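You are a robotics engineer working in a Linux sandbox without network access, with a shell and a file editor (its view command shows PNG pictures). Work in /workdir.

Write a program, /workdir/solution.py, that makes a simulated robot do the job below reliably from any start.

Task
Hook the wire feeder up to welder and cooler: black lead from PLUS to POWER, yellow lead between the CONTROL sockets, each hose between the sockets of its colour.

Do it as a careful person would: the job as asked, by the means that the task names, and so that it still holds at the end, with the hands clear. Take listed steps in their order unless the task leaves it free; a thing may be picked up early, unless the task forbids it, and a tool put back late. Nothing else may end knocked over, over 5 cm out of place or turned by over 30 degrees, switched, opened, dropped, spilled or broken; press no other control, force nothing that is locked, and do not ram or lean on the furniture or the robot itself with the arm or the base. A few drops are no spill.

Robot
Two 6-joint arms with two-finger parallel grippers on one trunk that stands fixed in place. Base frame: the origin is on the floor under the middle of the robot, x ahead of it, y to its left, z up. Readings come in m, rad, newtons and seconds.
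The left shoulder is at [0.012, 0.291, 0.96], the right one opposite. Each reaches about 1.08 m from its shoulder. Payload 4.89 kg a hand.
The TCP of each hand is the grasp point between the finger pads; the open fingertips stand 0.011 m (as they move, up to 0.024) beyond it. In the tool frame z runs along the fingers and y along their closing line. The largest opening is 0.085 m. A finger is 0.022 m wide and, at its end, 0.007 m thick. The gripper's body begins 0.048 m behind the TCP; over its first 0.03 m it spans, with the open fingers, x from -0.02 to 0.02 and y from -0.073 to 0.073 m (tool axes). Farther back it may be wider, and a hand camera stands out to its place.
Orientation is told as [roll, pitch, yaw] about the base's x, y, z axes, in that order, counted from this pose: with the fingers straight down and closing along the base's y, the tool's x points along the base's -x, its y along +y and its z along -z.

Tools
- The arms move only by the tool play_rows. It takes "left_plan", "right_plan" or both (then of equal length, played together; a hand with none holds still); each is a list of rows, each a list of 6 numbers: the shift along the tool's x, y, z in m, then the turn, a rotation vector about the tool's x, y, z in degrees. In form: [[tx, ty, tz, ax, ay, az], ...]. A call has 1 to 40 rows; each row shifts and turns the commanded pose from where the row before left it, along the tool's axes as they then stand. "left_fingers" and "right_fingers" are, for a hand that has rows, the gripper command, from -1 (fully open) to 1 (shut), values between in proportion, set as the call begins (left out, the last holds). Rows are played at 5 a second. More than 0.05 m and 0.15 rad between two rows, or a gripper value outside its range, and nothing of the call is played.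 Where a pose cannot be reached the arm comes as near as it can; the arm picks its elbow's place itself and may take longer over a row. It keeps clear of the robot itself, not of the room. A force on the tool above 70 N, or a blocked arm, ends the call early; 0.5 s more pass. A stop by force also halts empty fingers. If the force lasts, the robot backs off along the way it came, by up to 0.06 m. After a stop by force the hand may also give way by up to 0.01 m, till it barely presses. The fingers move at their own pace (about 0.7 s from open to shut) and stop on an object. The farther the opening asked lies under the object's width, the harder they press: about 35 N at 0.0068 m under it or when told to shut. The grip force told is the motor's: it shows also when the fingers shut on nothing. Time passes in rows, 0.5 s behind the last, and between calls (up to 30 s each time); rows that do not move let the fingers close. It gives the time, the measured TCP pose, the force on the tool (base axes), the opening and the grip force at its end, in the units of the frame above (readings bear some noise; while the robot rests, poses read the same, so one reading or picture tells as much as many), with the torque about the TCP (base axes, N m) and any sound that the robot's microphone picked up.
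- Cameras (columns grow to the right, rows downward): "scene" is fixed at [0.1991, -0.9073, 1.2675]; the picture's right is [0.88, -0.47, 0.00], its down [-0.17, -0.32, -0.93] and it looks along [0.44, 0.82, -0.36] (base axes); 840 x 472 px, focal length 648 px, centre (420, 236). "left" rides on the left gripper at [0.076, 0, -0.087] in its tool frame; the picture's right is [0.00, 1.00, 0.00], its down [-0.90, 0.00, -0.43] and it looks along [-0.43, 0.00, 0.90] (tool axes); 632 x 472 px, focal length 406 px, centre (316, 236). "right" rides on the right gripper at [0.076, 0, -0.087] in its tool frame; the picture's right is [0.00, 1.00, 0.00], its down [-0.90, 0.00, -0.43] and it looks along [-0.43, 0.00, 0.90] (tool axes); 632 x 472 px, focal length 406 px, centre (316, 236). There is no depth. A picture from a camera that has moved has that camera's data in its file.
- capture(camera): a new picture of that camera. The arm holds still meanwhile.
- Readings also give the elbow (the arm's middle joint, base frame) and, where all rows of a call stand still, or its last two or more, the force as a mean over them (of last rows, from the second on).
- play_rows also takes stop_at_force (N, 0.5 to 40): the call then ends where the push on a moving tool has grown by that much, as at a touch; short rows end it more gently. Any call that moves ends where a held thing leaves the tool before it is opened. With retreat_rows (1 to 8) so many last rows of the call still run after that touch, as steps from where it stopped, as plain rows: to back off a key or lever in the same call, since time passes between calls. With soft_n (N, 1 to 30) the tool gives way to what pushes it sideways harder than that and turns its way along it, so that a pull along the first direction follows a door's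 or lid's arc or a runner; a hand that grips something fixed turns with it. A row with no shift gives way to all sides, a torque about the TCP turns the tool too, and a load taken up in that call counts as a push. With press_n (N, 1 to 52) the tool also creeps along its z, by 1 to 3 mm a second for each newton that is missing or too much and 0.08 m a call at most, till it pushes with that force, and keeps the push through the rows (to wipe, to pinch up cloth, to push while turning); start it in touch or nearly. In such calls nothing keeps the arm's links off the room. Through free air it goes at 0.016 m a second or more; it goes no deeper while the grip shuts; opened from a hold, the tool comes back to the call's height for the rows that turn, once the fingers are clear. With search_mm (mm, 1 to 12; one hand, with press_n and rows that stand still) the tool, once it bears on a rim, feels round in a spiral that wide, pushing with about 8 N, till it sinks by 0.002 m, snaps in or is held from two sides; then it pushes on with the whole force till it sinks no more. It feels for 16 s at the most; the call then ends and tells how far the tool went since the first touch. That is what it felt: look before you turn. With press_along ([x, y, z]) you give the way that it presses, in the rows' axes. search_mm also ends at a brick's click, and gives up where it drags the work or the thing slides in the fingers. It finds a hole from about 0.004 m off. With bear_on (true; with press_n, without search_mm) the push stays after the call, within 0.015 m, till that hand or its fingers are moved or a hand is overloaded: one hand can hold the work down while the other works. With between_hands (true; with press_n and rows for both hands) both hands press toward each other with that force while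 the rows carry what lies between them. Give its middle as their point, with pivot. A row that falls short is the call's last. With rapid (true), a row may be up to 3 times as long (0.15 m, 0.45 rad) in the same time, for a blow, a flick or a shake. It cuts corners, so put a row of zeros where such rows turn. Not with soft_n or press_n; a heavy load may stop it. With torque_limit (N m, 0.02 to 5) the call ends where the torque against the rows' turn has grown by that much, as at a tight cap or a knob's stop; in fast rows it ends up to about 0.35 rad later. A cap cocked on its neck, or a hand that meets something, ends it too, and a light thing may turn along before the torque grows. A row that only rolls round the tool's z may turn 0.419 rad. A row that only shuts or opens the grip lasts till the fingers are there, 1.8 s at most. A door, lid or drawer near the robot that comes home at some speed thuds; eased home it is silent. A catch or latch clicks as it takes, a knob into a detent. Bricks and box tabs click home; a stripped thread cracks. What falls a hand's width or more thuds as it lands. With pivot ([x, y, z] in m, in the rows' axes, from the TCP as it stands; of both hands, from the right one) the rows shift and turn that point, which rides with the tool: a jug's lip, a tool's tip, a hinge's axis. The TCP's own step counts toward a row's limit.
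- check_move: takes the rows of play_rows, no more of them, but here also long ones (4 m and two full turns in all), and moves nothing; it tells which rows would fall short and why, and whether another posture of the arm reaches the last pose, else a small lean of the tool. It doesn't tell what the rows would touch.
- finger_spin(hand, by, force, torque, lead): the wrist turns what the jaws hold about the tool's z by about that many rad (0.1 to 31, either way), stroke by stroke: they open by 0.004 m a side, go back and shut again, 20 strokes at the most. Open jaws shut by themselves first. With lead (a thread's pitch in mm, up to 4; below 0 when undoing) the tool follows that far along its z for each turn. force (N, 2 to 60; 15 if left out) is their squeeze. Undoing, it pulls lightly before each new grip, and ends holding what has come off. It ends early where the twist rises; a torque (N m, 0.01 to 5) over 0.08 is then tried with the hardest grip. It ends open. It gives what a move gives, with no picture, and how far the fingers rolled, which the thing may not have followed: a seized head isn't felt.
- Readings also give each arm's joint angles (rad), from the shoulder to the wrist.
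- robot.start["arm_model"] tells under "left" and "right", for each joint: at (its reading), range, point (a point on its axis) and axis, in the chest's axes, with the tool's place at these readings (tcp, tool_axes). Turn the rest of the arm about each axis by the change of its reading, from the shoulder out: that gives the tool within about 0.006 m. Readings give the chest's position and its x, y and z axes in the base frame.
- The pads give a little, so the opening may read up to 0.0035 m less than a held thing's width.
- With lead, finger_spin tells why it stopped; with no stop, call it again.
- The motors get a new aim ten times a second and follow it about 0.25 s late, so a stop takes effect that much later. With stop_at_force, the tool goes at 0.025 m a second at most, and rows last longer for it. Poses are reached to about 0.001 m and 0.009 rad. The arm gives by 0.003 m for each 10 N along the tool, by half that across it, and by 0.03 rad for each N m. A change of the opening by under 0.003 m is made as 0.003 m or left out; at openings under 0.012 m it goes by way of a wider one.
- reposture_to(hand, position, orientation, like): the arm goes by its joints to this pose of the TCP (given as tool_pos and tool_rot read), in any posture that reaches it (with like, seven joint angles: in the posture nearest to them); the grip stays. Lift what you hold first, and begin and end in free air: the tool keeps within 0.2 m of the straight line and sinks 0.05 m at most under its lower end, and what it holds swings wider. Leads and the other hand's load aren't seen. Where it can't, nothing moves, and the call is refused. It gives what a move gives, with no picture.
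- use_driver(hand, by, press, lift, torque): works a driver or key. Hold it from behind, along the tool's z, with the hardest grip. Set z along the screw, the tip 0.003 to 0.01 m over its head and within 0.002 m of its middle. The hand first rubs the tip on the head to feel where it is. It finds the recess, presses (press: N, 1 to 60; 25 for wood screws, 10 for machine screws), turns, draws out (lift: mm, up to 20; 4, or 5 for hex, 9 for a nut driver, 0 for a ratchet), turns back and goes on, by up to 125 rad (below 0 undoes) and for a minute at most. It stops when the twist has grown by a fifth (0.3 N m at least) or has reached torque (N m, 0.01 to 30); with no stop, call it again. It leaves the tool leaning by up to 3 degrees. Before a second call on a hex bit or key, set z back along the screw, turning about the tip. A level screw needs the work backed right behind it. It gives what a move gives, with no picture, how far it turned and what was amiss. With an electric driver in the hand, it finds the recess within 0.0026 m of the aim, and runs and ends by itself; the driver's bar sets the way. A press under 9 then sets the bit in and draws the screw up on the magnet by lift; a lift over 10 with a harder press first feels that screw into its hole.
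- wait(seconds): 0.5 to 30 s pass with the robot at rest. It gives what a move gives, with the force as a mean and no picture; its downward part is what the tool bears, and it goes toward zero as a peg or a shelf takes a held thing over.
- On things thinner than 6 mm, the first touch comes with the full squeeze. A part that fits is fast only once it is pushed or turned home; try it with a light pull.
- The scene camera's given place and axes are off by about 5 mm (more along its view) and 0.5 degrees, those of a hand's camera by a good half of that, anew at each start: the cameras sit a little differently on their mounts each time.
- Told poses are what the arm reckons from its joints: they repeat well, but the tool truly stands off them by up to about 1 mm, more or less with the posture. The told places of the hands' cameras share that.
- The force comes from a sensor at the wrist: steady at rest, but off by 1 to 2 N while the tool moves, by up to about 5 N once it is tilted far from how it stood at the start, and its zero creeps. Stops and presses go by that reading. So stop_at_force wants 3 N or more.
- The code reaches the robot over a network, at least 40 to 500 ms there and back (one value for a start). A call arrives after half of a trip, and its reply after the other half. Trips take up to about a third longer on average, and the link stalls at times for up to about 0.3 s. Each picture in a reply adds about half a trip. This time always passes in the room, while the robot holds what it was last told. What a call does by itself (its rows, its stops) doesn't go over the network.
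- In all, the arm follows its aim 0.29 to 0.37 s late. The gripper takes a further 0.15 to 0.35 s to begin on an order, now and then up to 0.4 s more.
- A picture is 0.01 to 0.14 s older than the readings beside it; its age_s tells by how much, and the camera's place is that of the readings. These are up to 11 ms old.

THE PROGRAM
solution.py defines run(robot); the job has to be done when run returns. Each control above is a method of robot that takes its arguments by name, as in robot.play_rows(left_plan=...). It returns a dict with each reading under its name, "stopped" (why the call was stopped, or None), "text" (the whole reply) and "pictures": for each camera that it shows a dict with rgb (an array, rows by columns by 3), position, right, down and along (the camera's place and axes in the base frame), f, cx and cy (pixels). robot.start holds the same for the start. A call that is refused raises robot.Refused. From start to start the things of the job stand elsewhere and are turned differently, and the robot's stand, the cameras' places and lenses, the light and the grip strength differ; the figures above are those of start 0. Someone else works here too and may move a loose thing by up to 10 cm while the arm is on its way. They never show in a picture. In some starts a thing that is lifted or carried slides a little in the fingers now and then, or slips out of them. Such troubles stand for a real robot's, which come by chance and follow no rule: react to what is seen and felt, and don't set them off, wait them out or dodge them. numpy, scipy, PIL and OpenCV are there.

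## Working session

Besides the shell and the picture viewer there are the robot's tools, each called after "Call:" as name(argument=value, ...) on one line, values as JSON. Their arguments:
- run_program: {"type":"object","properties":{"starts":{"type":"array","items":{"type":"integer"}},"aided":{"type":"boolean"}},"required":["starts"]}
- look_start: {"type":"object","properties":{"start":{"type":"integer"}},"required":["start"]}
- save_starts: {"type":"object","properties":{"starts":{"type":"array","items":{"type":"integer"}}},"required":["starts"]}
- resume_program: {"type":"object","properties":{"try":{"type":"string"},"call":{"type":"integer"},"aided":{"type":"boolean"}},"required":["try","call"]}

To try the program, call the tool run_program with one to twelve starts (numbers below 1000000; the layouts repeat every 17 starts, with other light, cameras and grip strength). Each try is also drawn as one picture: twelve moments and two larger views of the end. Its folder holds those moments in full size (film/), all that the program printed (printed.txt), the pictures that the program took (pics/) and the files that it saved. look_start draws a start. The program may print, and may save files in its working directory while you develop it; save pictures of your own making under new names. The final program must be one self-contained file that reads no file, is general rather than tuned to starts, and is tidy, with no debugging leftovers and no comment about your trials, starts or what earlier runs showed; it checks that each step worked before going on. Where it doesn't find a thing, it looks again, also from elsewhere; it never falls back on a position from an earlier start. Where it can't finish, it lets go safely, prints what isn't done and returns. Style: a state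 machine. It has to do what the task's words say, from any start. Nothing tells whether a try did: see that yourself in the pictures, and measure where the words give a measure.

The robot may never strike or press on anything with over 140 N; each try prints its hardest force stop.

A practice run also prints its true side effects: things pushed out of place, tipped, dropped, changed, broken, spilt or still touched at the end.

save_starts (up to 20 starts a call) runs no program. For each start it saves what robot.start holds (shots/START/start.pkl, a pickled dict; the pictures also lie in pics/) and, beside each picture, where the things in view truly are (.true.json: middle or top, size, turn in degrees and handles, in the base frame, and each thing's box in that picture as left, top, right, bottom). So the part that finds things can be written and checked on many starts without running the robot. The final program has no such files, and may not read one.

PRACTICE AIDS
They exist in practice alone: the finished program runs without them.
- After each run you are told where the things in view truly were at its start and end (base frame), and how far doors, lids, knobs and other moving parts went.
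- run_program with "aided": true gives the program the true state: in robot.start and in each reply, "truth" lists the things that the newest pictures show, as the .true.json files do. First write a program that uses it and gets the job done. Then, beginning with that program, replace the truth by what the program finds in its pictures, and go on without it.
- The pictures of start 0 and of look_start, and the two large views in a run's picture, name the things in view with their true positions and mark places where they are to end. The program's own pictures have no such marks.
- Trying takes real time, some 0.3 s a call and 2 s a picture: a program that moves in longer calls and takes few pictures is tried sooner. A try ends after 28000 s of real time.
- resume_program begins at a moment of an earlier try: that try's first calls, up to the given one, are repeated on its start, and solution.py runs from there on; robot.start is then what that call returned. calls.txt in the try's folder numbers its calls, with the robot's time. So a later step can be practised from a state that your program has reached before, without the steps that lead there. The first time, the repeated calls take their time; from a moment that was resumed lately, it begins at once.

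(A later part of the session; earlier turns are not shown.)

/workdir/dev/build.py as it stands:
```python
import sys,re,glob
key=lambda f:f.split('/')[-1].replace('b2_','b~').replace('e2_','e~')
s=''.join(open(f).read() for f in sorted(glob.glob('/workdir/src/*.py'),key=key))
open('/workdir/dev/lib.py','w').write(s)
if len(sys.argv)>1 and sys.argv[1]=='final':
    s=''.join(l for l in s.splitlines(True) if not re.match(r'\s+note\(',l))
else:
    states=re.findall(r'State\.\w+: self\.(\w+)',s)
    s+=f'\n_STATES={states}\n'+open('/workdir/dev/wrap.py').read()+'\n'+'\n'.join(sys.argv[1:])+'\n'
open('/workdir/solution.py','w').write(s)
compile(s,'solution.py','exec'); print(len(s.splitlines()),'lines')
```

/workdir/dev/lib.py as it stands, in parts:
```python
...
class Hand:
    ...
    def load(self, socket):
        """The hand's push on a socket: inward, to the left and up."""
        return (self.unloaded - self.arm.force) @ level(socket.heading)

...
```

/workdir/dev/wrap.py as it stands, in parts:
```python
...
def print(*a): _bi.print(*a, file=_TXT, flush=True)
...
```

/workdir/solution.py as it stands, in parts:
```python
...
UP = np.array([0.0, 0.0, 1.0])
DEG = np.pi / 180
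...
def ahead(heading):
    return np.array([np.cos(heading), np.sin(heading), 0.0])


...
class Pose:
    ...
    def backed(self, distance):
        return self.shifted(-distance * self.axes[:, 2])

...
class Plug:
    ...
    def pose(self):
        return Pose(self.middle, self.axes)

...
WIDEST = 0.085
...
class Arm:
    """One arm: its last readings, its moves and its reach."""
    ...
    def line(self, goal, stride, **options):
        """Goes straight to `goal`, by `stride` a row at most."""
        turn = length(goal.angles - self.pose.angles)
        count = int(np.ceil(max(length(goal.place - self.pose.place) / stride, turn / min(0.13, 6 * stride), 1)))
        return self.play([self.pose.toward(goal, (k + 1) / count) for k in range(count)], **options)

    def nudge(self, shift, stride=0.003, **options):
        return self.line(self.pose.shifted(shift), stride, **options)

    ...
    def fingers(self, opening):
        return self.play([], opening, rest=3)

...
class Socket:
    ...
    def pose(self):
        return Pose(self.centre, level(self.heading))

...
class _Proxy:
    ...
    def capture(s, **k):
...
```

Call:
run_program(starts=[37,38,39,40,41,42,44,45,46,48,49,50], aided=true)

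```text
start 37: the program ran to its end; ended at 686 s after 367 calls; force stops 0; side effects: none; picture: runs/012_start37/film.png
truly, at the start (base frame, m): black lead middle [0.451, -0.116, 0.746]; black plug middle [0.489, 0.006, 0.75], turned -45.0 degrees; black plug middle [0.573, -0.08, 0.75], turned -45.0 degrees; yellow lead middle [0.608, -0.251, 0.744]; yellow plug middle [0.617, -0.126, 0.749], turned -32.0 degrees; yellow plug middle [0.718, -0.19, 0.749], turned -32.0 degrees; blue hose middle [0.732, -0.388, 0.745]; blue plug middle [0.744, -0.261, 0.748], turned -33.0 degrees; blue plug middle [0.845, -0.327, 0.748], turned -33.0 degrees; red hose middle [0.791, -0.537, 0.744]; red plug middle [0.813, -0.411, 0.748], turned -38.0 degrees; red plug middle [0.908, -0.484, 0.748], turned -37.0 degrees; welder middle [0.717, 0.097, 0.891], turned -45.0 degrees
truly, at the end (base frame, m): black lead middle [0.578, -0.144, 0.772]; black plug middle [0.608, -0.013, 0.785], turned -44.0 degrees; black plug middle [0.707, -0.122, 0.785], turned -47.0 degrees; yellow lead middle [0.622, -0.182, 0.766]; yellow plug middle [0.654, -0.056, 0.786], turned -45.0 degrees; yellow plug middle [0.747, -0.161, 0.786], turned -47.0 degrees; blue hose middle [0.784, -0.33, 0.771]; blue plug middle [0.789, -0.199, 0.785], turned -46.0 degrees; blue plug middle [0.927, -0.304, 0.786], turned -47.0 degrees; red hose middle [0.831, -0.378, 0.773]; red plug middle [0.827, -0.24, 0.786], turned -45.0 degrees; red plug middle [0.982, -0.362, 0.786], turned -48.0 degrees; welder middle [0.717, 0.097, 0.891], turned -45.0 degrees; wire feeder middle [0.876, -0.078, 0.808], turned -47.0 degrees
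RESULT []  rounds 1 clock 686

start 38: the program ran to its end; ended at 691 s after 380 calls; force stops 0; side effects: none; picture: runs/012_start38/film.png
truly, at the start (base frame, m): black lead middle [0.502, -0.189, 0.748]; black plug middle [0.474, -0.067, 0.75], turned -16.0 degrees; black plug middle [0.586, -0.093, 0.751], turned -14.0 degrees; yellow lead middle [0.523, -0.165, 0.744]; yellow plug middle [0.566, -0.046, 0.749], turned -47.0 degrees; yellow plug middle [0.647, -0.138, 0.749], turned -49.0 degrees; blue hose middle [0.636, -0.254, 0.745]; blue plug middle [0.712, -0.151, 0.748], turned -65.0 degrees; blue plug middle [0.765, -0.262, 0.748], turned -65.0 degrees; red hose middle [0.618, -0.39, 0.746]; red plug middle [0.648, -0.253, 0.749], turned -40.0 degrees; red plug middle [0.755, -0.382, 0.748], turned -57.0 degrees; welder middle [0.631, 0.172, 0.891], turned -40.0 degrees; wire feeder middle [0.82, 0.0, 0.808], turned -45.0 degrees
truly, at the end (base frame, m): black lead middle [0.519, -0.079, 0.773]; black plug middle [0.533, 0.054, 0.786], turned -40.0 degrees; black plug middle [0.652, -0.049, 0.785], turned -46.0 degrees; yellow lead middle [0.566, -0.114, 0.761]; yellow plug middle [0.583, 0.014, 0.785], turned -40.0 degrees; yellow plug middle [0.693, -0.087, 0.785], turned -46.0 degrees; blue hose middle [0.713, -0.255, 0.771]; blue plug middle [0.735, -0.125, 0.786], turned -45.0 degrees; blue plug middle [0.848, -0.235, 0.786], turned -49.0 degrees; red hose middle [0.759, -0.304, 0.773]; red plug middle [0.776, -0.164, 0.786], turned -43.0 degrees; red plug middle [0.901, -0.295, 0.786], turned -50.0 degrees; welder middle [0.631, 0.172, 0.891], turned -40.0 degrees; wire feeder middle [0.82, 0.0, 0.808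], turned -45.0 degrees
RESULT [] blu:INSERT rounds 1 clock 691

start 39: the program ran to its end; ended at 845 s after 409 calls; force stops 0; side effects: none; picture: runs/012_start39/film.png
truly, at the start (base frame, m): black lead middle [0.432, -0.011, 0.746]; black plug middle [0.433, 0.117, 0.75], turned -28.0 degrees; black plug middle [0.539, 0.06, 0.75], turned -28.0 degrees; yellow lead middle [0.565, -0.098, 0.744]; yellow plug middle [0.599, 0.023, 0.749], turned -44.0 degrees; yellow plug middle [0.685, -0.061, 0.749], turned -44.0 degrees; blue hose middle [0.655, -0.256, 0.745]; blue plug middle [0.719, -0.146, 0.748], turned -58.0 degrees; blue plug middle [0.782, -0.248, 0.748], turned -58.0 degrees; red hose middle [0.751, -0.353, 0.745]; red plug middle [0.844, -0.264, 0.748], turned -75.0 degrees; red plug middle [0.876, -0.38, 0.748], turned -74.0 degrees; welder middle [0.677, 0.21, 0.891], turned -43.0 degrees
truly, at the end (base frame, m): black lead middle [0.572, -0.025, 0.773]; black plug middle [0.573, 0.097, 0.786], turned -42.0 degrees; black plug middle [0.711, 0.021, 0.785], turned -46.0 degrees; yellow lead middle [0.617, -0.058, 0.761]; yellow plug middle [0.622, 0.055, 0.786], turned -43.0 degrees; yellow plug middle [0.751, -0.018, 0.785], turned -46.0 degrees; blue hose middle [0.755, -0.193, 0.771]; blue plug middle [0.794, -0.054, 0.786], turned -45.0 degrees; blue plug middle [0.888, -0.2, 0.786], turned -53.0 degrees; red hose middle [0.8, -0.243, 0.775]; red plug middle [0.834, -0.095, 0.786], turned -44.0 degrees; red plug middle [0.937, -0.263, 0.786], turned -53.0 degrees; welder middle [0.677, 0.21, 0.891], turned -43.0 degrees
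RESULT [] blu:INSERT blu:CARRY rounds 1 clock 845

start 40: the program ran to its end; ended at 724 s after 365 calls; force stops 0; side effects: none; picture: runs/012_start40/film.png
truly, at the start (base frame, m): black lead middle [0.428, -0.076, 0.746]; black plug middle [0.491, 0.035, 0.75], turned -58.0 degrees; black plug middle [0.555, -0.066, 0.75], turned -58.0 degrees; yellow lead middle [0.6, -0.15, 0.744]; yellow plug middle [0.648, -0.033, 0.749], turned -51.0 degrees; yellow plug middle [0.724, -0.126, 0.749], turned -51.0 degrees; blue hose middle [0.696, -0.306, 0.745]; blue plug middle [0.757, -0.193, 0.748], turned -56.0 degrees; blue plug middle [0.823, -0.293, 0.748], turned -56.0 degrees; red hose middle [0.881, -0.402, 0.745]; red plug middle [0.908, -0.277, 0.748], turned -40.0 degrees; red plug middle [1.0, -0.354, 0.748], turned -40.0 degrees; welder middle [0.707, 0.191, 0.891], turned -30.0 degrees; wire feeder middle [0.891, 0.0, 0.808], turned -45.0 degrees
truly, at the end (base frame, m): black lead middle [0.604, -0.079, 0.772]; black plug middle [0.631, 0.058, 0.786], turned -30.0 degrees; black plug middle [0.723, -0.049, 0.785], turned -45.0 degrees; yellow lead middle [0.652, -0.107, 0.764]; yellow plug middle [0.687, 0.028, 0.785], turned -31.0 degrees; yellow plug middle [0.764, -0.087, 0.786], turned -45.0 degrees; blue hose middle [0.804, -0.258, 0.771]; blue plug middle [0.806, -0.125, 0.786], turned -44.0 degrees; blue plug middle [0.945, -0.228, 0.786], turned -43.0 degrees; red hose middle [0.856, -0.302, 0.773]; red plug middle [0.847, -0.164, 0.786], turned -43.0 degrees; red plug middle [1.005, -0.281, 0.786], turned -43.0 degrees; welder middle [0.707, 0.191, 0.891], turned -30.0 degrees; wire feeder middle [0.891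, 0.0, 0.808], turned -45.0 degrees
RESULT []  rounds 1 clock 724

start 41: the program ran to its end; ended at 935 s after 432 calls; force stops 0; side effects: none; picture: runs/012_start41/film.png
truly, at the start (base frame, m): black lead middle [0.488, -0.034, 0.746]; black plug middle [0.467, 0.092, 0.75], turned -19.0 degrees; black plug middle [0.581, 0.053, 0.75], turned -19.0 degrees; yellow lead middle [0.616, -0.258, 0.744]; yellow plug middle [0.648, -0.136, 0.749], turned -43.0 degrees; yellow plug middle [0.735, -0.218, 0.749], turned -43.0 degrees; blue hose middle [0.666, -0.255, 0.747]; blue plug middle [0.708, -0.133, 0.748], turned -46.0 degrees; blue plug middle [0.789, -0.222, 0.748], turned -47.0 degrees; red hose middle [0.66, -0.379, 0.75]; red plug middle [0.677, -0.253, 0.75], turned -38.0 degrees; red plug middle [0.778, -0.326, 0.748], turned -37.0 degrees; welder middle [0.69, 0.206, 0.891], turned -45.0 degrees; wire feeder middle [0.856, 0.023, 0.808], turned -46.0 degrees
truly, at the end (base frame, m): black lead middle [0.559, -0.042, 0.768]; black plug middle [0.583, 0.095, 0.785], turned -44.0 degrees; black plug middle [0.691, -0.029, 0.785], turned -45.0 degrees; yellow lead middle [0.607, -0.083, 0.772]; yellow plug middle [0.63, 0.053, 0.786], turned -44.0 degrees; yellow plug middle [0.733, -0.068, 0.786], turned -41.0 degrees; blue hose middle [0.754, -0.23, 0.769]; blue plug middle [0.776, -0.103, 0.786], turned -44.0 degrees; blue plug middle [0.889, -0.202, 0.785], turned -50.0 degrees; red hose middle [0.825, -0.267, 0.827]; red plug middle [0.816, -0.142, 0.785], turned -45.0 degrees; red plug middle [0.94, -0.263, 0.786], turned -50.0 degrees; welder middle [0.69, 0.206, 0.891], turned -45.0 degrees; wire feeder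 middle [0.859, 0.022, 0.808], turned -44.0 degrees
RESULT [] blu:DRAG blu:DRAG rounds 1 clock 935

start 42: the program ran to its end; ended at 1029 s after 425 calls; force stops 0; side effects: none; picture: runs/012_start42/film.png
truly, at the start (base frame, m): black lead middle [0.354, -0.119, 0.745]; black plug middle [0.399, 0.0, 0.75], turned -49.0 degrees; black plug middle [0.478, -0.09, 0.75], turned -49.0 degrees; yellow lead middle [0.573, -0.205, 0.744]; yellow plug middle [0.562, -0.08, 0.749], turned -23.0 degrees; yellow plug middle [0.672, -0.127, 0.749], turned -23.0 degrees; blue hose middle [0.756, -0.344, 0.747]; blue plug middle [0.763, -0.209, 0.748], turned -32.0 degrees; blue plug middle [0.889, -0.306, 0.748], turned -47.0 degrees; red hose middle [0.747, -0.348, 0.747]; red plug middle [0.867, -0.287, 0.748], turned -89.0 degrees; red plug middle [0.851, -0.417, 0.748], turned -92.0 degrees; welder middle [0.655, 0.186, 0.891], turned -43.0 degrees
truly, at the end (base frame, m): black lead middle [0.521, -0.064, 0.773]; black plug middle [0.551, 0.073, 0.786], turned -42.0 degrees; black plug middle [0.651, -0.051, 0.786], turned -47.0 degrees; yellow lead middle [0.566, -0.102, 0.765]; yellow plug middle [0.599, 0.031, 0.785], turned -43.0 degrees; yellow plug middle [0.692, -0.089, 0.786], turned -46.0 degrees; blue hose middle [0.724, -0.269, 0.77]; blue plug middle [0.734, -0.127, 0.786], turned -45.0 degrees; blue plug middle [0.857, -0.251, 0.786], turned -45.0 degrees; red hose middle [0.768, -0.31, 0.769]; red plug middle [0.774, -0.167, 0.786], turned -44.0 degrees; red plug middle [0.913, -0.308, 0.786], turned -47.0 degrees; welder middle [0.655, 0.186, 0.891], turned -43.0 degrees; wire feeder middle [0.819, -0.003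, 0.808], turned -45.0 degrees
RESULT [] red:DRAG blu:INSERT blu:FOLLOW rounds 1 clock 1029

start 44: the program ran to its end; ended at 1140 s after 529 calls; force stops 0; side effects: none; picture: runs/012_start44/film.png
truly, at the start (base frame, m): black lead middle [0.326, -0.005, 0.746]; black plug middle [0.417, 0.084, 0.75], turned -74.0 degrees; black plug middle [0.451, -0.032, 0.75], turned -74.0 degrees; yellow lead middle [0.535, -0.198, 0.746]; yellow plug middle [0.64, -0.119, 0.749], turned -79.0 degrees; yellow plug middle [0.65, -0.251, 0.75], turned -86.0 degrees; blue hose middle [0.64, -0.282, 0.745]; blue plug middle [0.698, -0.166, 0.748], turned -54.0 degrees; blue plug middle [0.765, -0.266, 0.748], turned -53.0 degrees; red hose middle [0.804, -0.42, 0.745]; red plug middle [0.882, -0.319, 0.748], turned -66.0 degrees; red plug middle [0.931, -0.428, 0.748], turned -66.0 degrees; welder middle [0.648, 0.184, 0.891], turned -40.0 degrees; wire feeder middle [0.821, -0.021, 0.808], turned -47.0 degrees
truly, at the end (base frame, m): black lead middle [0.525, -0.075, 0.77]; black plug middle [0.55, 0.067, 0.785], turned -39.0 degrees; black plug middle [0.651, -0.064, 0.785], turned -48.0 degrees; yellow lead middle [0.565, -0.105, 0.763]; yellow plug middle [0.6, 0.028, 0.786], turned -41.0 degrees; yellow plug middle [0.691, -0.103, 0.786], turned -47.0 degrees; blue hose middle [0.728, -0.266, 0.77]; blue plug middle [0.732, -0.142, 0.786], turned -47.0 degrees; blue plug middle [0.871, -0.232, 0.786], turned -49.0 degrees; red hose middle [0.773, -0.315, 0.771]; red plug middle [0.77, -0.184, 0.786], turned -45.0 degrees; red plug middle [0.924, -0.292, 0.786], turned -50.0 degrees; welder middle [0.648, 0.184, 0.891], turned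 -40.0 degrees; wire feeder middle [0.821, -0.021, 0.808], turned -47.0 degrees
RESULT [] bla:INSERT yel:DRAG yel:DRAG yel:GRIP yel:GRIP yel:GRIP blu:DRAG rounds 1 clock 1140

start 45: the program ran to its end; ended at 723 s after 362 calls; force stops 0; side effects: none; picture: runs/012_start45/film.png
truly, at the start (base frame, m): black lead middle [0.431, -0.061, 0.746]; black plug middle [0.478, 0.057, 0.75], turned -49.0 degrees; black plug middle [0.556, -0.034, 0.75], turned -49.0 degrees; yellow lead middle [0.626, -0.179, 0.746]; yellow plug middle [0.623, -0.052, 0.75], turned -25.0 degrees; yellow plug middle [0.731, -0.109, 0.749], turned -29.0 degrees; blue hose middle [0.609, -0.18, 0.747]; blue plug middle [0.688, -0.077, 0.748], turned -64.0 degrees; blue plug middle [0.735, -0.189, 0.749], turned -65.0 degrees; red hose middle [0.877, -0.43, 0.745]; red plug middle [0.924, -0.311, 0.748], turned -50.0 degrees; red plug middle [1.002, -0.403, 0.748], turned -50.0 degrees; welder middle [0.712, 0.164, 0.891], turned -48.0 degrees
truly, at the end (base frame, m): black lead middle [0.579, -0.07, 0.773]; black plug middle [0.598, 0.061, 0.786], turned -47.0 degrees; black plug middle [0.716, -0.049, 0.786], turned -48.0 degrees; yellow lead middle [0.627, -0.114, 0.764]; yellow plug middle [0.643, 0.015, 0.786], turned -48.0 degrees; yellow plug middle [0.756, -0.089, 0.787], turned -46.0 degrees; blue hose middle [0.783, -0.25, 0.774]; blue plug middle [0.799, -0.126, 0.786], turned -46.0 degrees; blue plug middle [0.924, -0.221, 0.786], turned -55.0 degrees; red hose middle [0.824, -0.299, 0.769]; red plug middle [0.838, -0.167, 0.786], turned -45.0 degrees; red plug middle [0.97, -0.286, 0.785], turned -55.0 degrees; welder middle [0.712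, 0.164, 0.891], turned -48.0 degrees; wire feeder middle [0.885, -0.004, 0.808], turned -46.0 degrees
RESULT []  rounds 1 clock 723

start 46: the program ran to its end; ended at 5067 s after 2319 calls; force stops 0; side effects: none; picture: runs/012_start46/film.png
truly, at the start (base frame, m): black lead middle [0.477, -0.119, 0.746]; black plug middle [0.543, -0.009, 0.75], turned -59.0 degrees; black plug middle [0.605, -0.112, 0.75], turned -59.0 degrees; yellow lead middle [0.68, -0.239, 0.744]; yellow plug middle [0.736, -0.125, 0.749], turned -55.0 degrees; yellow plug middle [0.805, -0.224, 0.749], turned -55.0 degrees; blue hose middle [0.727, -0.29, 0.747]; blue plug middle [0.777, -0.173, 0.748], turned -51.0 degrees; blue plug middle [0.852, -0.266, 0.748], turned -51.0 degrees; red hose middle [0.862, -0.419, 0.745]; red plug middle [0.938, -0.316, 0.748], turned -65.0 degrees; red plug middle [0.989, -0.425, 0.748], turned -65.0 degrees; welder middle [0.721, 0.173, 0.891], turned -41.0 degrees
truly, at the end (base frame, m): black lead middle [0.579, -0.069, 0.767]; black plug middle [0.62, 0.058, 0.785], turned -42.0 degrees; black plug middle [0.704, -0.048, 0.785], turned -54.0 degrees; yellow lead middle [0.557, -0.11, 0.762]; yellow plug middle [0.669, 0.017, 0.785], turned -42.0 degrees; yellow plug middle [0.626, -0.228, 0.754], turned -118.0 degrees; blue hose middle [0.696, -0.314, 0.747]; blue plug middle [0.727, -0.178, 0.748], turned -40.0 degrees; blue plug middle [0.826, -0.295, 0.749], turned -51.0 degrees; red hose middle [0.817, -0.316, 0.755]; red plug middle [0.858, -0.27, 0.748], turned -109.0 degrees; red plug middle [0.962, -0.295, 0.785], turned -54.0 degrees; welder middle [0.721, 0.173, 0.891], turned -41.0 degrees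; wire feeder middle [0.878, -0.026, 0.808], turned -54.0 degrees
RESULT ['feeder POWER', 'feeder CONTROL', 'feeder OUT', 'cooler RETURN', 'feeder IN', 'cooler SUPPLY'] blu:DRAG blu:CARRY blu:CARRY blu:DRAG blu:INSERT blu:INSERT blu:INSERT blu:INSERT blu:DRAG bla:FIND bla:FIND bla:FIND bla:FIND bla:FIND bla:FIND bla:FIND bla:FIND bla:FIND yel:CARRY yel:DRAG yel:DRAG yel:DRAG yel:DRAG yel:DRAG yel:DRAG yel:DRAG yel:AIM red:CARRY red:DRAG red:DRAG red:DRAG red:DRAG red:DRAG red:DRAG red:DRAG red:DRAG blu:GRIP blu:AIM blu:AIM blu:AIM blu:DRAG blu:CARRY blu:INSERT blu:INSERT blu:AIM bla:FIND bla:FIND bla:FIND bla:CARRY bla:FIND bla:FIND bla:DRAG bla:FIND bla:FIND yel:AIM yel:AIM yel:AIM yel:AIM yel:AIM yel:AIM yel:AIM yel:AIM yel:DRAG red:CARRY red:DRAG red:DRAG red:DRAG red:DRAG red:DRAG red:DRAG red:CARRY red:AIM blu:AIM blu:AIM blu:AIM blu:CARRY blu:INSERT blu:INSERT blu:INSERT blu:INSERT blu:AIM rounds 3 clock 5067

start 48: the program ran to its end; ended at 841 s after 425 calls; force stops 0; side effects: none; picture: runs/012_start48/film.png
truly, at the start (base frame, m): black lead middle [0.437, -0.048, 0.746]; black plug middle [0.474, 0.074, 0.75], turned -45.0 degrees; black plug middle [0.559, -0.01, 0.75], turned -45.0 degrees; yellow lead middle [0.594, -0.134, 0.744]; yellow plug middle [0.629, -0.013, 0.749], turned -44.0 degrees; yellow plug middle [0.715, -0.097, 0.749], turned -44.0 degrees; blue hose middle [0.705, -0.278, 0.745]; blue plug middle [0.759, -0.163, 0.748], turned -53.0 degrees; blue plug middle [0.831, -0.259, 0.748], turned -53.0 degrees; red hose middle [0.928, -0.483, 0.745]; red plug middle [0.881, -0.365, 0.748], turned -7.0 degrees; red plug middle [1.001, -0.378, 0.748], turned -6.0 degrees; welder middle [0.711, 0.17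, 0.891], turned -43.0 degrees; wire feeder middle [0.889, -0.012, 0.808], turned -46.0 degrees
truly, at the end (base frame, m): black lead middle [0.586, -0.079, 0.772]; black plug middle [0.606, 0.057, 0.785], turned -42.0 degrees; black plug middle [0.72, -0.057, 0.785], turned -47.0 degrees; yellow lead middle [0.631, -0.113, 0.762]; yellow plug middle [0.654, 0.015, 0.786], turned -43.0 degrees; yellow plug middle [0.76, -0.096, 0.786], turned -47.0 degrees; blue hose middle [0.792, -0.264, 0.771]; blue plug middle [0.802, -0.134, 0.786], turned -46.0 degrees; blue plug middle [0.933, -0.238, 0.786], turned -49.0 degrees; red hose middle [0.838, -0.312, 0.773]; red plug middle [0.841, -0.175, 0.786], turned -45.0 degrees; red plug middle [0.986, -0.298, 0.786], turned -49.0 degrees; welder middle [0.711, 0.17, 0.891], turned -43.0 degrees; wire feeder middle [0.889, -0.012, 0.808], turned -46.0 degrees
RESULT [] yel:DRAG red:INSERT blu:INSERT rounds 1 clock 841

start 49: the program ran to its end; ended at 862 s after 473 calls; force stops 0; side effects: none; picture: runs/012_start49/film.png
truly, at the start (base frame, m): black lead middle [0.447, 0.076, 0.746]; black plug middle [0.533, 0.17, 0.75], turned -71.0 degrees; black plug middle [0.573, 0.057, 0.75], turned -71.0 degrees; yellow lead middle [0.613, -0.072, 0.744]; yellow plug middle [0.674, 0.038, 0.749], turned -57.0 degrees; yellow plug middle [0.739, -0.063, 0.749], turned -57.0 degrees; blue hose middle [0.715, -0.213, 0.745]; blue plug middle [0.806, -0.124, 0.748], turned -73.0 degrees; blue plug middle [0.84, -0.239, 0.748], turned -73.0 degrees; red hose middle [0.852, -0.358, 0.745]; red plug middle [0.932, -0.258, 0.748], turned -67.0 degrees; red plug middle [0.979, -0.369, 0.748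], turned -67.0 degrees; welder middle [0.774, 0.224, 0.891], turned -45.0 degrees
truly, at the end (base frame, m): black lead middle [0.618, -0.02, 0.773]; black plug middle [0.665, 0.116, 0.786], turned -45.0 degrees; black plug middle [0.741, -0.017, 0.785], turned -48.0 degrees; yellow lead middle [0.662, -0.056, 0.762]; yellow plug middle [0.711, 0.072, 0.785], turned -46.0 degrees; yellow plug middle [0.781, -0.057, 0.785], turned -46.0 degrees; blue hose middle [0.826, -0.216, 0.771]; blue plug middle [0.823, -0.095, 0.786], turned -46.0 degrees; blue plug middle [0.972, -0.175, 0.786], turned -50.0 degrees; red hose middle [0.87, -0.265, 0.771]; red plug middle [0.861, -0.136, 0.786], turned -45.0 degrees; red plug middle [1.023, -0.236, 0.786], turned -51.0 degrees; welder middle [0.774, 0.224, 0.891], turned -45.0 degrees; wire feeder middle [0.91, 0.027, 0.808], turned -47.0 degrees
RESULT [] yel:DESCEND yel:DRAG red:INSERT blu:INSERT blu:INSERT blu:PRESS rounds 1 clock 862

start 50: the program ran to its end; ended at 776 s after 408 calls; force stops 0; side effects: none; picture: runs/012_start50/film.png
truly, at the start (base frame, m): black lead middle [0.421, -0.019, 0.746]; black plug middle [0.394, 0.105, 0.75], turned -16.0 degrees; black plug middle [0.509, 0.073, 0.75], turned -15.0 degrees; yellow lead middle [0.507, -0.197, 0.744]; yellow plug middle [0.538, -0.075, 0.749], turned -42.0 degrees; yellow plug middle [0.627, -0.156, 0.749], turned -42.0 degrees; blue hose middle [0.62, -0.278, 0.747]; blue plug middle [0.679, -0.167, 0.748], turned -56.0 degrees; blue plug middle [0.745, -0.257, 0.748], turned -54.0 degrees; red hose middle [0.692, -0.353, 0.745]; red plug middle [0.72, -0.229, 0.748], turned -41.0 degrees; red plug middle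 [0.811, -0.307, 0.748], turned -41.0 degrees; welder middle [0.668, 0.188, 0.891], turned -46.0 degrees
truly, at the end (base frame, m): black lead middle [0.54, -0.055, 0.771]; black plug middle [0.557, 0.082, 0.785], turned -45.0 degrees; black plug middle [0.675, -0.036, 0.786], turned -45.0 degrees; yellow lead middle [0.583, -0.093, 0.774]; yellow plug middle [0.603, 0.038, 0.786], turned -47.0 degrees; yellow plug middle [0.717, -0.073, 0.786], turned -44.0 degrees; blue hose middle [0.723, -0.252, 0.773]; blue plug middle [0.761, -0.11, 0.786], turned -43.0 degrees; blue plug middle [0.852, -0.255, 0.786], turned -49.0 degrees; red hose middle [0.77, -0.298, 0.77]; red plug middle [0.802, -0.148, 0.786], turned -42.0 degrees; red plug middle [0.904, -0.315, 0.786], turned -50.0 degrees; welder middle [0.668, 0.188, 0.891], turned -46.0 degrees; wire feeder middle [0.842, 0.018, 0.808], turned -43.0 degrees
RESULT [] yel:CARRY yel:DRAG rounds 1 clock 776
```

```bash
cd /workdir; cat dev/brief.sh; grep -n "mount" runs/012_start46/log.txt; awk 'NR<=400' runs/012_start46/log.txt | grep -v "push\|opening\|touch\|pair_up\|roll" | cut -c1-170 | sed -n 1,150p
```

```text
#!/bin/bash
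# brief.sh run from_call to_call width
awk -v a=${2:-0} -v b=${3:-99999} '{ if (match($0,/\[[0-9]+\]/)) n=substr($0,RSTART+1,RLENGTH-2)+0; if (n>=a && n<=b) print }' /workdir/runs/$1/log.txt | grep -v -E "\] (push|search [a-z]|pair_up|roll|neck)|heard: snap|^\[" | sed -E 's/, /,/g; s/ err .*//; s/^ +//; s/stopped in row [0-9]+ \(right hand\): //' | cut -c1-${4:-120}
2:   mount [-2.0, -0.7, 3.7] [-0.39 -0.24  0.5 ] bench 740.1 [('feeder', 41.1, [0.0, 0.2, 0.1, 0.0]), ('welder', 49.0, [0.2, 0.2, 0.1]), ('cooler', 41.9, [0.1, 0.1])]
[31] t=53 survey -> CHOOSE
   mount [-2.0, -0.7, 3.7] [-0.39 -0.24  0.5 ] bench 740.1 [('feeder', 41.1, [0.0, 0.2, 0.1, 0.0]), ('welder', 49.0, [0.2, 0.2, 0.1]), ('cooler', 41.9, [0.1, 0.1])]
   [34] search black sc 0.91 at [-160, 31, 10] f.POWER h -10 p 0 err [-0.8, -0.0, 0.1] h -0.1 p 0.0; black sc 0.91 at [-124, 15, 10] w.PLUS h -18 p 0 err [-0.7, -0.5, 0.1
   [38] likeness 0.92016244 black sc 0.99 at [-160, 32, 10] f.POWER h -10 p 0 err [-0.5, 0.4, 0.1] h -0.1 p 0.0
   [38] plug_grip grip open 32 lean 18 clutter 0.00
[38] t=66 find -> DESCEND
[46] t=81 descend -> GRIP
[47] t=83 take -> CARRY
[49] t=90 carry -> AIM
   [50] hold sc 1.00 d [-0.5, 1.0, -0.2] dp 0.1 err [-0.9, 0.7, -0.7] h 0.2 p 0.0 sc 1.00 d [-2.1, 1.0, 0.4] dp -3.5 err [-2.5, 0.6, -0.0] h 0.1 p 0.0
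[55] t=101 aim -> INSERT
   [65] stop: None heard: snap 
[69] t=127 insert -> CHOOSE
   [72] search black sc 0.86 at [-97, 29, 10] w.PLUS h 29 p 0 err [-0.8, 0.5, -0.9] h 0.1 p 0.0
   [76] likeness 0.8041795 black sc 0.99 at [-96, 29, 10] w.PLUS h 29 p -0 err [0.2, 0.5, -1.0] h -0.2 p 0.0
   [76] plug_grip grip open 32 lean 18 clutter 0.00
[76] t=140 find -> DESCEND
[82] t=152 descend -> GRIP
[83] t=154 take -> CARRY
[85] t=161 carry -> AIM
   [86] hold sc 1.00 d [-1.0, -0.4, -0.7] dp 0.6 err [0.1, 0.4, 0.3] h -0.0 p 0.0 sc 1.00 d [-2.7, -0.5, -0.2] dp -3.2 err [-1.6, 0.4, 0.8] h 0.0 p 0.0
[91] t=171 aim -> INSERT
   [101] stop: None heard: snap 
[104] t=195 insert -> CHOOSE
   [107] search yellow sc 1.00 at [-69, -9, 9] f.CONTROL h -6 p -0 err [-0.2, -0.1, 0.4] h 0.1 p 0.0; yellow sc 1.00 at [-82, -128, 9] f.CONTROL h -6 p -0 err [-0.2, 0.3,
   [111] likeness 1.0 yellow sc 0.94 at [-69, -9, 9] f.CONTROL h -6 p 0 err [-0.3, 0.3, 0.4] h 0.2 p 0.0
   [111] plug_grip grip open 31 lean 18 clutter 0.00
[111] t=208 find -> DESCEND
[119] t=224 descend -> GRIP
[120] t=226 take -> CARRY
[122] t=236 carry -> AIM
   [123] hold sc 0.39 d [-0.2, 0.2, -0.7] dp -0.6 err [-1.0, 0.3, -0.2] h -0.1 p 0.0 sc 0.47 d [2.4, 0.5, -2.7] dp 1.9 err [1.7, 0.5, -2.3] h -0.1 p 0.0
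[128] t=246 aim -> INSERT
   [133] stop: stopped in row 3 (right hand): it sank and bears again, or is held fro heard: None 
   [134] search 4.5 [0.2, -0.8, 0.4]
   [137] stop: None heard: snap 
[140] t=279 insert -> CHOOSE
   [143] search yellow sc 1.00 at [-95, -103, 9] f.CONTROL h -39 p -0 err [-1.1, -0.9, -0.6] h 0.3 p 0.0
   [147] likeness 1.0 yellow sc 0.99 at [-95, -102, 9] f.CONTROL h -39 p 0 err [-1.3, -0.3, -0.7] h 0.4 p 0.0
   [147] plug_grip grip open 31 lean 18 clutter 0.00
[147] t=292 find -> DESCEND
[155] t=307 descend -> GRIP
[156] t=309 take -> CARRY
[158] t=318 carry -> AIM
   [159] hold sc 0.61 d [-0.2, 0.2, -1.1] dp -1.1 err [-0.4, 0.6, 0.3] h 0.1 p 0.0 sc 0.68 d [2.6, 0.3, -3.2] dp 1.5 err [2.4, 0.8, -1.8] h 0.1 p 0.0
[163] t=327 aim -> INSERT
   [168] stop: stopped in row 3 (right hand): it sank and bears again, or is held fro heard: None 
   [169] search 3.8 [0.2, -0.1, -0.1]
   [173] stop: None heard: snap 
[176] t=357 insert -> CHOOSE
   [179] search red sc 1.00 at [-56, 24, 8] c.RETURN h -17 p -0 err [-1.2, 0.1, -0.1] h 0.4 p 0.0; red sc 1.00 at [-91, -91, 8] c.RETURN h -16 p -0 err [-0.9, 0.5, -0.1] 
   [183] likeness 1.0 red sc 1.00 at [-56, 24, 8] c.RETURN h -17 p 0 err [-0.9, 0.4, -0.1] h 0.1 p 0.0
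   [183] plug_grip grip open 28 lean 18 clutter 0.00
[183] t=372 find -> DESCEND
[191] t=387 descend -> GRIP
[192] t=389 take -> CARRY
[194] t=401 carry -> AIM
   [195] hold sc 0.91 d [-0.1, -0.3, -0.9] dp -0.1 err [-1.2, 0.4, -0.4] h -0.5 p 0.0 sc 0.97 d [1.9, -0.2, -2.5] dp 2.2 err [0.9, 0.4, -2.0] h -0.5 p 0.0
[200] t=412 aim -> INSERT
   [210] stop: None heard: snap 
[213] t=436 insert -> CHOOSE
   [216] search red sc 1.00 at [-146, 19, 8] c.RETURN h -47 p 0 err [-1.4, -0.1, -0.1] h -0.3 p 0.0
   [220] likeness 1.0 red sc 1.00 at [-145, 19, 8] c.RETURN h -47 p 0 err [-1.0, 0.4, -0.1] h -0.3 p 0.0
   [220] plug_grip grip open 28 lean 18 clutter 0.00
[220] t=448 find -> DESCEND
[228] t=463 descend -> GRIP
[229] t=465 take -> CARRY
[231] t=473 carry -> AIM
   [232] hold sc 0.89 d [-0.1, 0.2, -0.9] dp -0.5 err [-1.6, 0.2, 0.2] h 0.3 p 0.0 sc 0.92 d [1.1, 0.3, -1.8] dp 0.2 err [-0.3, 0.2, -0.7] h 0.3 p 0.0
[237] t=483 aim -> INSERT
   [249] stop: None heard: snap 
[252] t=511 insert -> CHOOSE
   [255] search blue sc 1.00 at [-142, -72, 8] f.IN h -30 p -0 err [-1.2, 0.3, -0.1] h -0.9 p 0.0; blue sc 1.00 at [-72, 33, 8] f.IN h -32 p -0 err [0.4, 1.2, -1.6] h -2.
   [259] likeness 1.0 blue sc 1.00 at [-73, 32, 9] f.IN h -28 p -5 err [-0.4, -0.1, -0.5] h 1.0 p -5.0
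   [259] plug_grip grip open 22 lean 13 clutter 0.07
[259] t=525 find -> FOLLOW
   [263] cable grip open 19 lean 22 clutter 0.00 153.6
[271] t=549 follow -> DRAG
   [272] drag 0.0 [-71.2, 35.6] [-70.0, -160.0, 0.0] 530.3
blue hose: the plug had to be drawn out
[277] t=567 drag -> CHOOSE
   [280] search blue sc 1.00 at [-186, -28, 8] c.SUPPLY h -15 p -0 err [-0.5, 0.8, -0.1] h -0.3 p 0.0; blue sc 0.96 at [-145, 48, 8] c.SUPPLY h -31 p -0 err [-0.9, 0.7, -
   [284] likeness 0.91358024 blue sc 0.89 at [-144, 47, 8] c.SUPPLY h -30 p 0 err [-0.2, 0.7, -0.2] h -0.5 p 0.0
   [284] plug_grip grip open 28 lean 18 clutter 0.00
[284] t=581 find -> DESCEND
[292] t=596 descend -> GRIP
[293] t=598 take -> CARRY
   [294] stop: stopped in row 16 (right hand): the force on the tool changed by as mu heard: None 
blue hose: the lead caught on something
[294] t=602 carry -> PUT_BACK
[298] t=611 put_back -> CHOOSE
   [302] search blue sc 1.00 at [-150, 47, 8] c.SUPPLY h -32 p -0 err [-0.1, 0.2, -0.1] h -0.5 p 0.0; blue sc 1.00 at [-185, -28, 8] c.SUPPLY h -18 p -0 err [-0.1, 0.1, -
   [306] likeness 1.0 blue sc 1.00 at [-150, 47, 8] c.SUPPLY h -32 p 0 err [-0.1, 0.5, -0.2] h -0.2 p 0.0
   [306] plug_grip grip open 28 lean 28 clutter 0.00
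[306] t=627 find -> DESCEND
[314] t=643 descend -> GRIP
[315] t=645 take -> CARRY
   [317] stop: stopped in row 8 (right hand): the force on the tool changed by as muc heard: None 
blue hose: the lead caught on something
[317] t=654 carry -> PUT_BACK
[321] t=666 put_back -> CHOOSE
   [324] search blue sc 1.00 at [-189, -3, 8] c.SUPPLY h -14 p -0 err [-0.8, 1.1, -0.1] h -0.5 p 0.0; blue sc 0.97 at [-157, 52, 8] c.SUPPLY h -37 p -0 err [-1.0, 0.3, -0
   [328] likeness 1.0 blue sc 1.00 at [-156, 52, 8] c.SUPPLY h -37 p 0 err [-0.8, 0.5, -0.1] h 0.1 p 0.0
   [328] plug_grip grip open 28 lean 18 clutter 1.00
[328] t=680 find -> FOLLOW
   [332] cable grip open 19 lean 6 clutter 0.02 74.3
[340] t=703 follow -> DRAG
   [341] drag 1000.0 [-153.0, -113.1] [10.0, 80.0, 0.0] 236.8
blue hose: the plug had to be drawn out
[346] t=719 drag -> CHOOSE
   [349] search blue sc 1.00 at [-188, -10, 8] c.SUPPLY h -27 p -0 err [-0.9, 0.6, -0.1] h 0.4 p 0.0; blue sc 1.00 at [-129, 3, 8] f.IN h 3 p -0 err [-0.1, 1.4, -0.1] h -
   [353] likeness 1.0 blue sc 1.00 at [-188, -11, 8] c.SUPPLY h -27 p 0 err [-0.1, 0.5, -0.1] h 0.1 p 0.0
   [353] plug_grip grip open 22 lean 28 clutter 0.32
[353] t=732 find -> FOLLOW
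   [357] cable grip open 19 lean 6 clutter 0.00 45.8
[365] t=754 follow -> SLIDE
[367] t=760 slide -> GRIP
[368] t=763 take -> CARRY
[370] t=771 carry -> AIM
   [371] hold sc 0.80 d [-0.0, -0.0, -0.6] dp -0.9 err [-0.3, 0.6, -0.5] h -0.1 p 0.0 sc 0.83 d [2.7, 0.0, -1.9] dp 1.1 err [2.4, 0.6, -1.9] h -0.2 p 0.0
[376] t=782 aim -> INSERT
   [380] stop: None heard: None 
   [381] search 0.7 [7.7, -0.8, 2.0]
blue hose: the pin did not go in
[385] t=814 insert -> CARRY
[387] t=819 carry -> AIM
   [388] hold sc 0.54 d [0.4, 0.3, 1.8] dp 2.2 err [1.1, 0.7, 0.4] h 2.3 p 14.0 sc 0.78 d [3.1, 0.3, -0.6] dp 16.0 err [3.2, 0.8, -2.6] h 2.2 p 14.0
[393] t=830 aim -> INSERT
   [399] stop: None heard: None 
   [400] search 2.8 [7.1, 0.3, 1.8]
blue hose: not yet latched at cooler SUPPLY
[414] t=883 insert -> CHOOSE
   [421] socket cooler SUPPLY 5.2 blue sc 0.09 at [-13, 4, 46] c.SUPPLY h 1 p -0 err [14.0, -26.7, 37.3] h -18.1 p -8.0
[421] t=898 check -> CHOOSE
   [426] search blue sc 1.00 at [-39, 24, 8] c.SUPPLY h 20 p -0 err [1.3, 0.8, -2.8] h 0.6 p -8.0; blue sc 0.87 at [-87, -21, 8] f.IN h 25 p -0 err [0.9, 2.3, -0.1] h -0.
   [430] likeness 1.0 blue sc 1.00 at [-40, 24, 10] c.SUPPLY h 17 p -8 err [-0.3, 1.5, -0.4] h -1.8 p -8.0
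   [430] plug_grip grip open 28 lean 20 clutter 0.01
[430] t=918 find -> DESCEND
[437] t=932 descend -> GRIP
[438] t=933 take -> CARRY
[440] t=941 carry -> AIM
   [441] hold sc 0.81 d [-0.0, 0.1, -0.4] dp -0.2 err [-0.3, 0.6, -0.9] h -0.4 p 0.0 sc 0.86 d [4.8, 0.2, -2.7] dp 3.4 err [4.5, 0.6, -3.2] h -0.5 p 0.0
[446] t=952 aim -> INSERT
   [451] stop: None heard: None 
   [452] search 0.1 [8.6, -0.4, 3.3]
blue hose: the pin did not go in
[456] t=986 insert -> PUT_BACK
[460] t=996 put_back -> CHOOSE
   [463] search blue sc 1.00 at [-41, 26, 8] c.SUPPLY h 17 p -0 err [0.8, 1.3, -1.7] h -1.2 p -7.0; blue sc 0.73 at [-85, -31, 8] f.IN h 17 p -0 err [-4.7, 0.7, -0.1] h -
   [467] likeness 1.0 blue sc 0.92 at [-42, 25, 10] c.SUPPLY h 17 p -7 err [-0.7, 1.6, 0.7] h -1.6 p -7.0
```

```bash
cd /workdir && cat dev/moved.py; python3 dev/moved.py 012 | cut -c1-200 | head -40
```

```text
import pickle,sys,glob,numpy as np,re
tot=0
for d in sorted(sum([glob.glob(f'/workdir/runs/{a}*') for a in sys.argv[1:]],[])):
    try: L=pickle.load(open(d+'/log.pkl','rb'))
    except Exception: continue
    txt=open(d+'/log.txt').read(); tot+=1
    touch=[int(m) for m in re.findall(r'\[(\d+)\] touch',txt)]+[int(m) for m in re.findall(r'\[(\d+)\] t=\d+ (?:insert|press|drag|carry|aim|put_back|slide)',txt)]
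    last={}; out=[]; places={}; most={}
    for e in L:
        names=[t['name'] for t in e['truth'] or []]
        for t in e['truth'] or []:
            n=t['name']
            if 'plug' in n or 'centre' not in t: continue
            c=np.array(t['centre']); most[n]=max(most.get(n,0),names.count(n))
            if not('lead' in n or 'hose' in n):
                if all(np.linalg.norm(c-p)>0.004 for p in places.setdefault(n,[])): places[n].append(c)
            elif n in last:
                m,p=last[n]
                if np.linalg.norm(c-p)>0.012 and not any(m<k<=e['n'] for k in touch): out.append(f"{n} {np.linalg.norm(c-p)*1e3:.0f}mm {m}-{e['n']} {e['state']}")
            last[n]=(e['n'],c)
    out+=[f'{n} at {len(p)} places' for n,p in places.items() if len(p)>most[n]]
    if out: print(d.split('/')[-1],out[:4])
    for l in re.findall(r'\] hold (.*)',txt):
        s=[float(x) for x in re.findall(r'sc ([\d.]+)',l)]
        if s[1]>s[0]+0.2: print('  ',d.split('/')[-1],l.replace(', ',',')[:170])
print(tot,'runs; most at once',most)
   012_start41 sc 0.26 d [0.4,-1.3,0.7] dp 0.3 err [-22.1,-1.8,0.8] h 1.7 p 0.0 sc 0.57 d [20.4,-0.3,1.5] dp -3.3 err [-2.1,-0.1,1.6] h 1.3 p 0.0
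012_start46 ['water cooler at 2 places', 'wire feeder at 2 places']
   012_start46 sc 0.54 d [0.4,0.3,1.8] dp 2.2 err [1.1,0.7,0.4] h 2.3 p 14.0 sc 0.78 d [3.1,0.3,-0.6] dp 16.0 err [3.2,0.8,-2.6] h 2.2 p 14.0
   012_start46 sc 0.11 d [-0.9,0.7,-1.4] dp -0.0 err [-3.2,1.5,7.3] h -0.1 p 4.0 sc 0.37 d [1.6,0.1,-5.5] dp 19.3 err [-1.0,0.8,2.9] h 0.1 p 4.0
   012_start49 sc 0.58 d [-2.5,-0.2,-3.6] dp 0.1 err [-2.2,-1.1,2.5] h -0.6 p 8.0 sc 0.91 d [0.4,-0.3,-6.6] dp 10.6 err [0.3,-1.2,-0.8] h -0.5 p 8.0
12 runs; most at once {'black lead': 1, 'yellow lead': 1, 'blue hose': 1, 'red hose': 1, 'water cooler': 1, 'yellow clamp bar': 2, 'wire feeder': 1, 'welder': 1, 'long frame tube': 1}
```

```bash
cd /workdir && cat > dev/track.py <<'EOF'
import pickle,sys,numpy as np
L=pickle.load(open(f'/workdir/runs/{sys.argv[1]}/log.pkl','rb'))
last={}
for e in L:
    for t in e['truth'] or []:
        n=t['name']
        if n in('wire feeder','water cooler','welder'):
            v=np.r_[np.array(t['centre'][:2])*1e3,t['yaw']]
            if n not in last or abs(v-last[n][1]).max()>0.9:
                print(e['n'],e['state'],n,v.round(1),'prev seen at',last.get(n,[None])[0])
            last[n]=(e['n'],v)
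EOF
python3 dev/track.py 012_start46 | head -40; python3 dev/track.py 012_start41 | head; sed -n 290,322p runs/012_start46/calls.txt | cut -c1-200
```

```text
9 survey water cooler [1063. -179.  -48.] prev seen at None
9 survey wire feeder [900.  -8. -49.] prev seen at None
17 survey welder [721. 173. -41.] prev seen at None
302 find wire feeder [878. -26. -54.] prev seen at 284
302 find water cooler [1056. -175.  -53.] prev seen at 284
9 survey water cooler [1027. -137.  -50.] prev seen at None
9 survey wire feeder [856.  23. -46.] prev seen at None
17 survey welder [690. 206. -45.] prev seen at None
400 inspect wire feeder [859.  22. -44.] prev seen at 374
290 592.6 s play_rows
291 595.1 s play_rows
292 596.2 s play_rows
293 598.1 s play_rows
294 602.3 s play_rows
295 604.0 s play_rows
296 607.1 s play_rows
297 609.0 s play_rows
298 611.3 s play_rows
299 615.0 s play_rows
300 618.1 s play_rows
301 620.2 s play_rows
302 620.4 s capture
303 623.8 s play_rows
304 624.0 s capture
305 627.3 s play_rows
306 627.6 s capture
307 630.2 s play_rows
308 632.2 s play_rows
309 633.5 s play_rows
310 634.8 s play_rows
311 636.0 s play_rows
312 638.9 s play_rows
313 641.6 s play_rows
314 642.7 s play_rows
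315 644.6 s play_rows
316 648.7 s play_rows
317 654.1 s play_rows
318 659.2 s play_rows
319 662.1 s play_rows
320 664.2 s play_rows
321 666.5 s play_rows
322 668.6 s play_rows
```

```bash
cd /workdir && cat dev/show.py; python3 dev/show.py 012_start46:255 012_start46:263 012_start46:280 012_start46:284 012_start46:302 012_start46:324; ls runs/012_start46/film | head -20
```

```text
exec(open('dev/tools.py').read())
# show.py run:n run:n ... (the pictures at or just before those calls; top 330 rows)
ims=[];cache={}
for a in sys.argv[1:]:
    run,n=a.split(':'); L=cache.setdefault(run,load(run)); e=[e for e in L if e['n']<=int(n)][-1]
    im=np.ascontiguousarray(np.clip(255*(pic(e)['rgb'][:400]/255)**0.8,0,255).astype(np.uint8)); cv2.putText(im,f"{run[4:]} {e['n']}",(5,395),0,0.6,(0,255,0),2); ims.append(cv2.resize(im,None,fx=0.7,fy=0.7,interpolation=cv2.INTER_AREA))
sheet(ims,3)
00_0s.png
01_107s.png
02_213s.png
03_532s.png
04_813s.png
05_1254s.png
06_1718s.png
07_2471s.png
08_2888s.png
09_3563s.png
10_4162s.png
11_5067s.png
```

View /workdir/view/a.png

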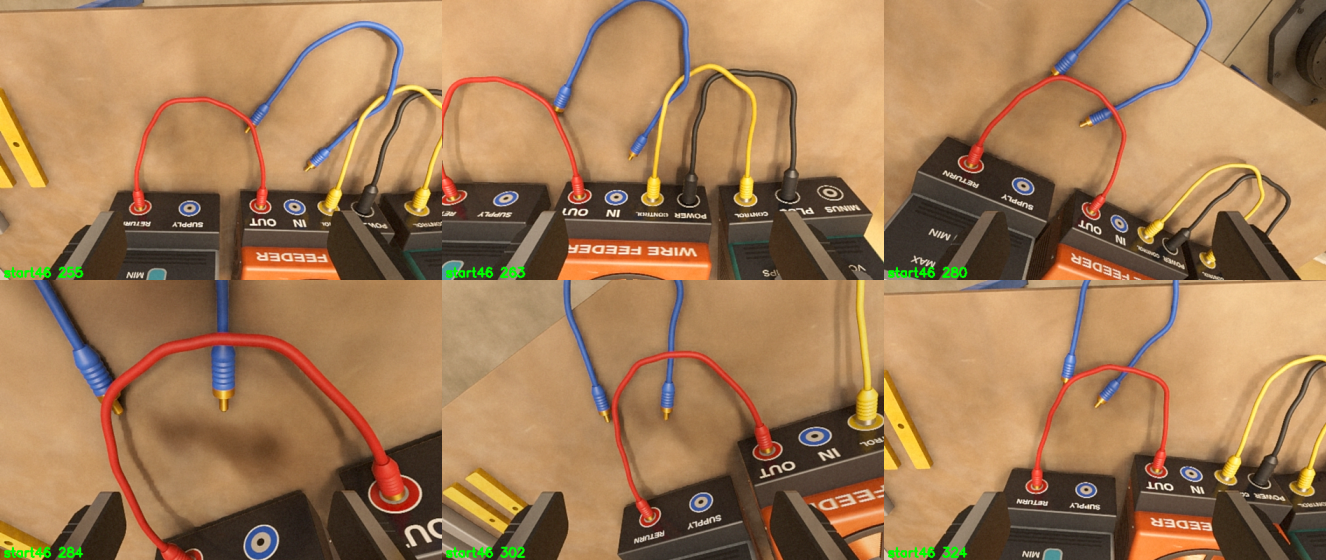

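```bash
cd /workdir && cp solution.py dev/sol_012.py && cat > /tmp/probe.py <<'EOF'

def run(robot):
    arm = Arm(robot, "right")
    import builtins
    P = builtins.print
    def look(tag):
        r = robot.capture(camera="right"); s = robot.capture(camera="scene")
        T = {t['name']: (np.round(np.array(t['centre'][:2]) * 1e3).tolist(), t['yaw']) for t in (r['truth'] or []) + (s['truth'] or []) if t['name'] in ('wire feeder', 'water cooler')}
        P(tag, np.round(arm.pose.place * 1e3, 1), np.round(arm.force, 1), round(arm.opening * 1e3, 1), str(arm.stopped)[:40], T)
    look('start')
    grip = arm.pose
    arm.line(arm.pose.backed(0.076), 0.005, stop_at_force=12); look('lift')
    arm.line(grip.backed(0.05), 0.006, stop_at_force=12); look('down1')
    arm.line(grip, 0.005, stop_at_force=5); look('down2')
    arm.fingers(0.0156 + 0.012); look('open')
    for k in range(4):
        arm.line(arm.pose.backed(0.02), 0.012); look('back')
    arm.fingers(WIDEST); look('wide')
    for k in range(4):
        arm.nudge(0.025 * UP - 0.015 * ahead(45 * DEG), 0.012); look('up')
EOF
python3 dev/build.py final >/dev/null && cat /tmp/probe.py >> solution.py
```

```text
(no output)
```

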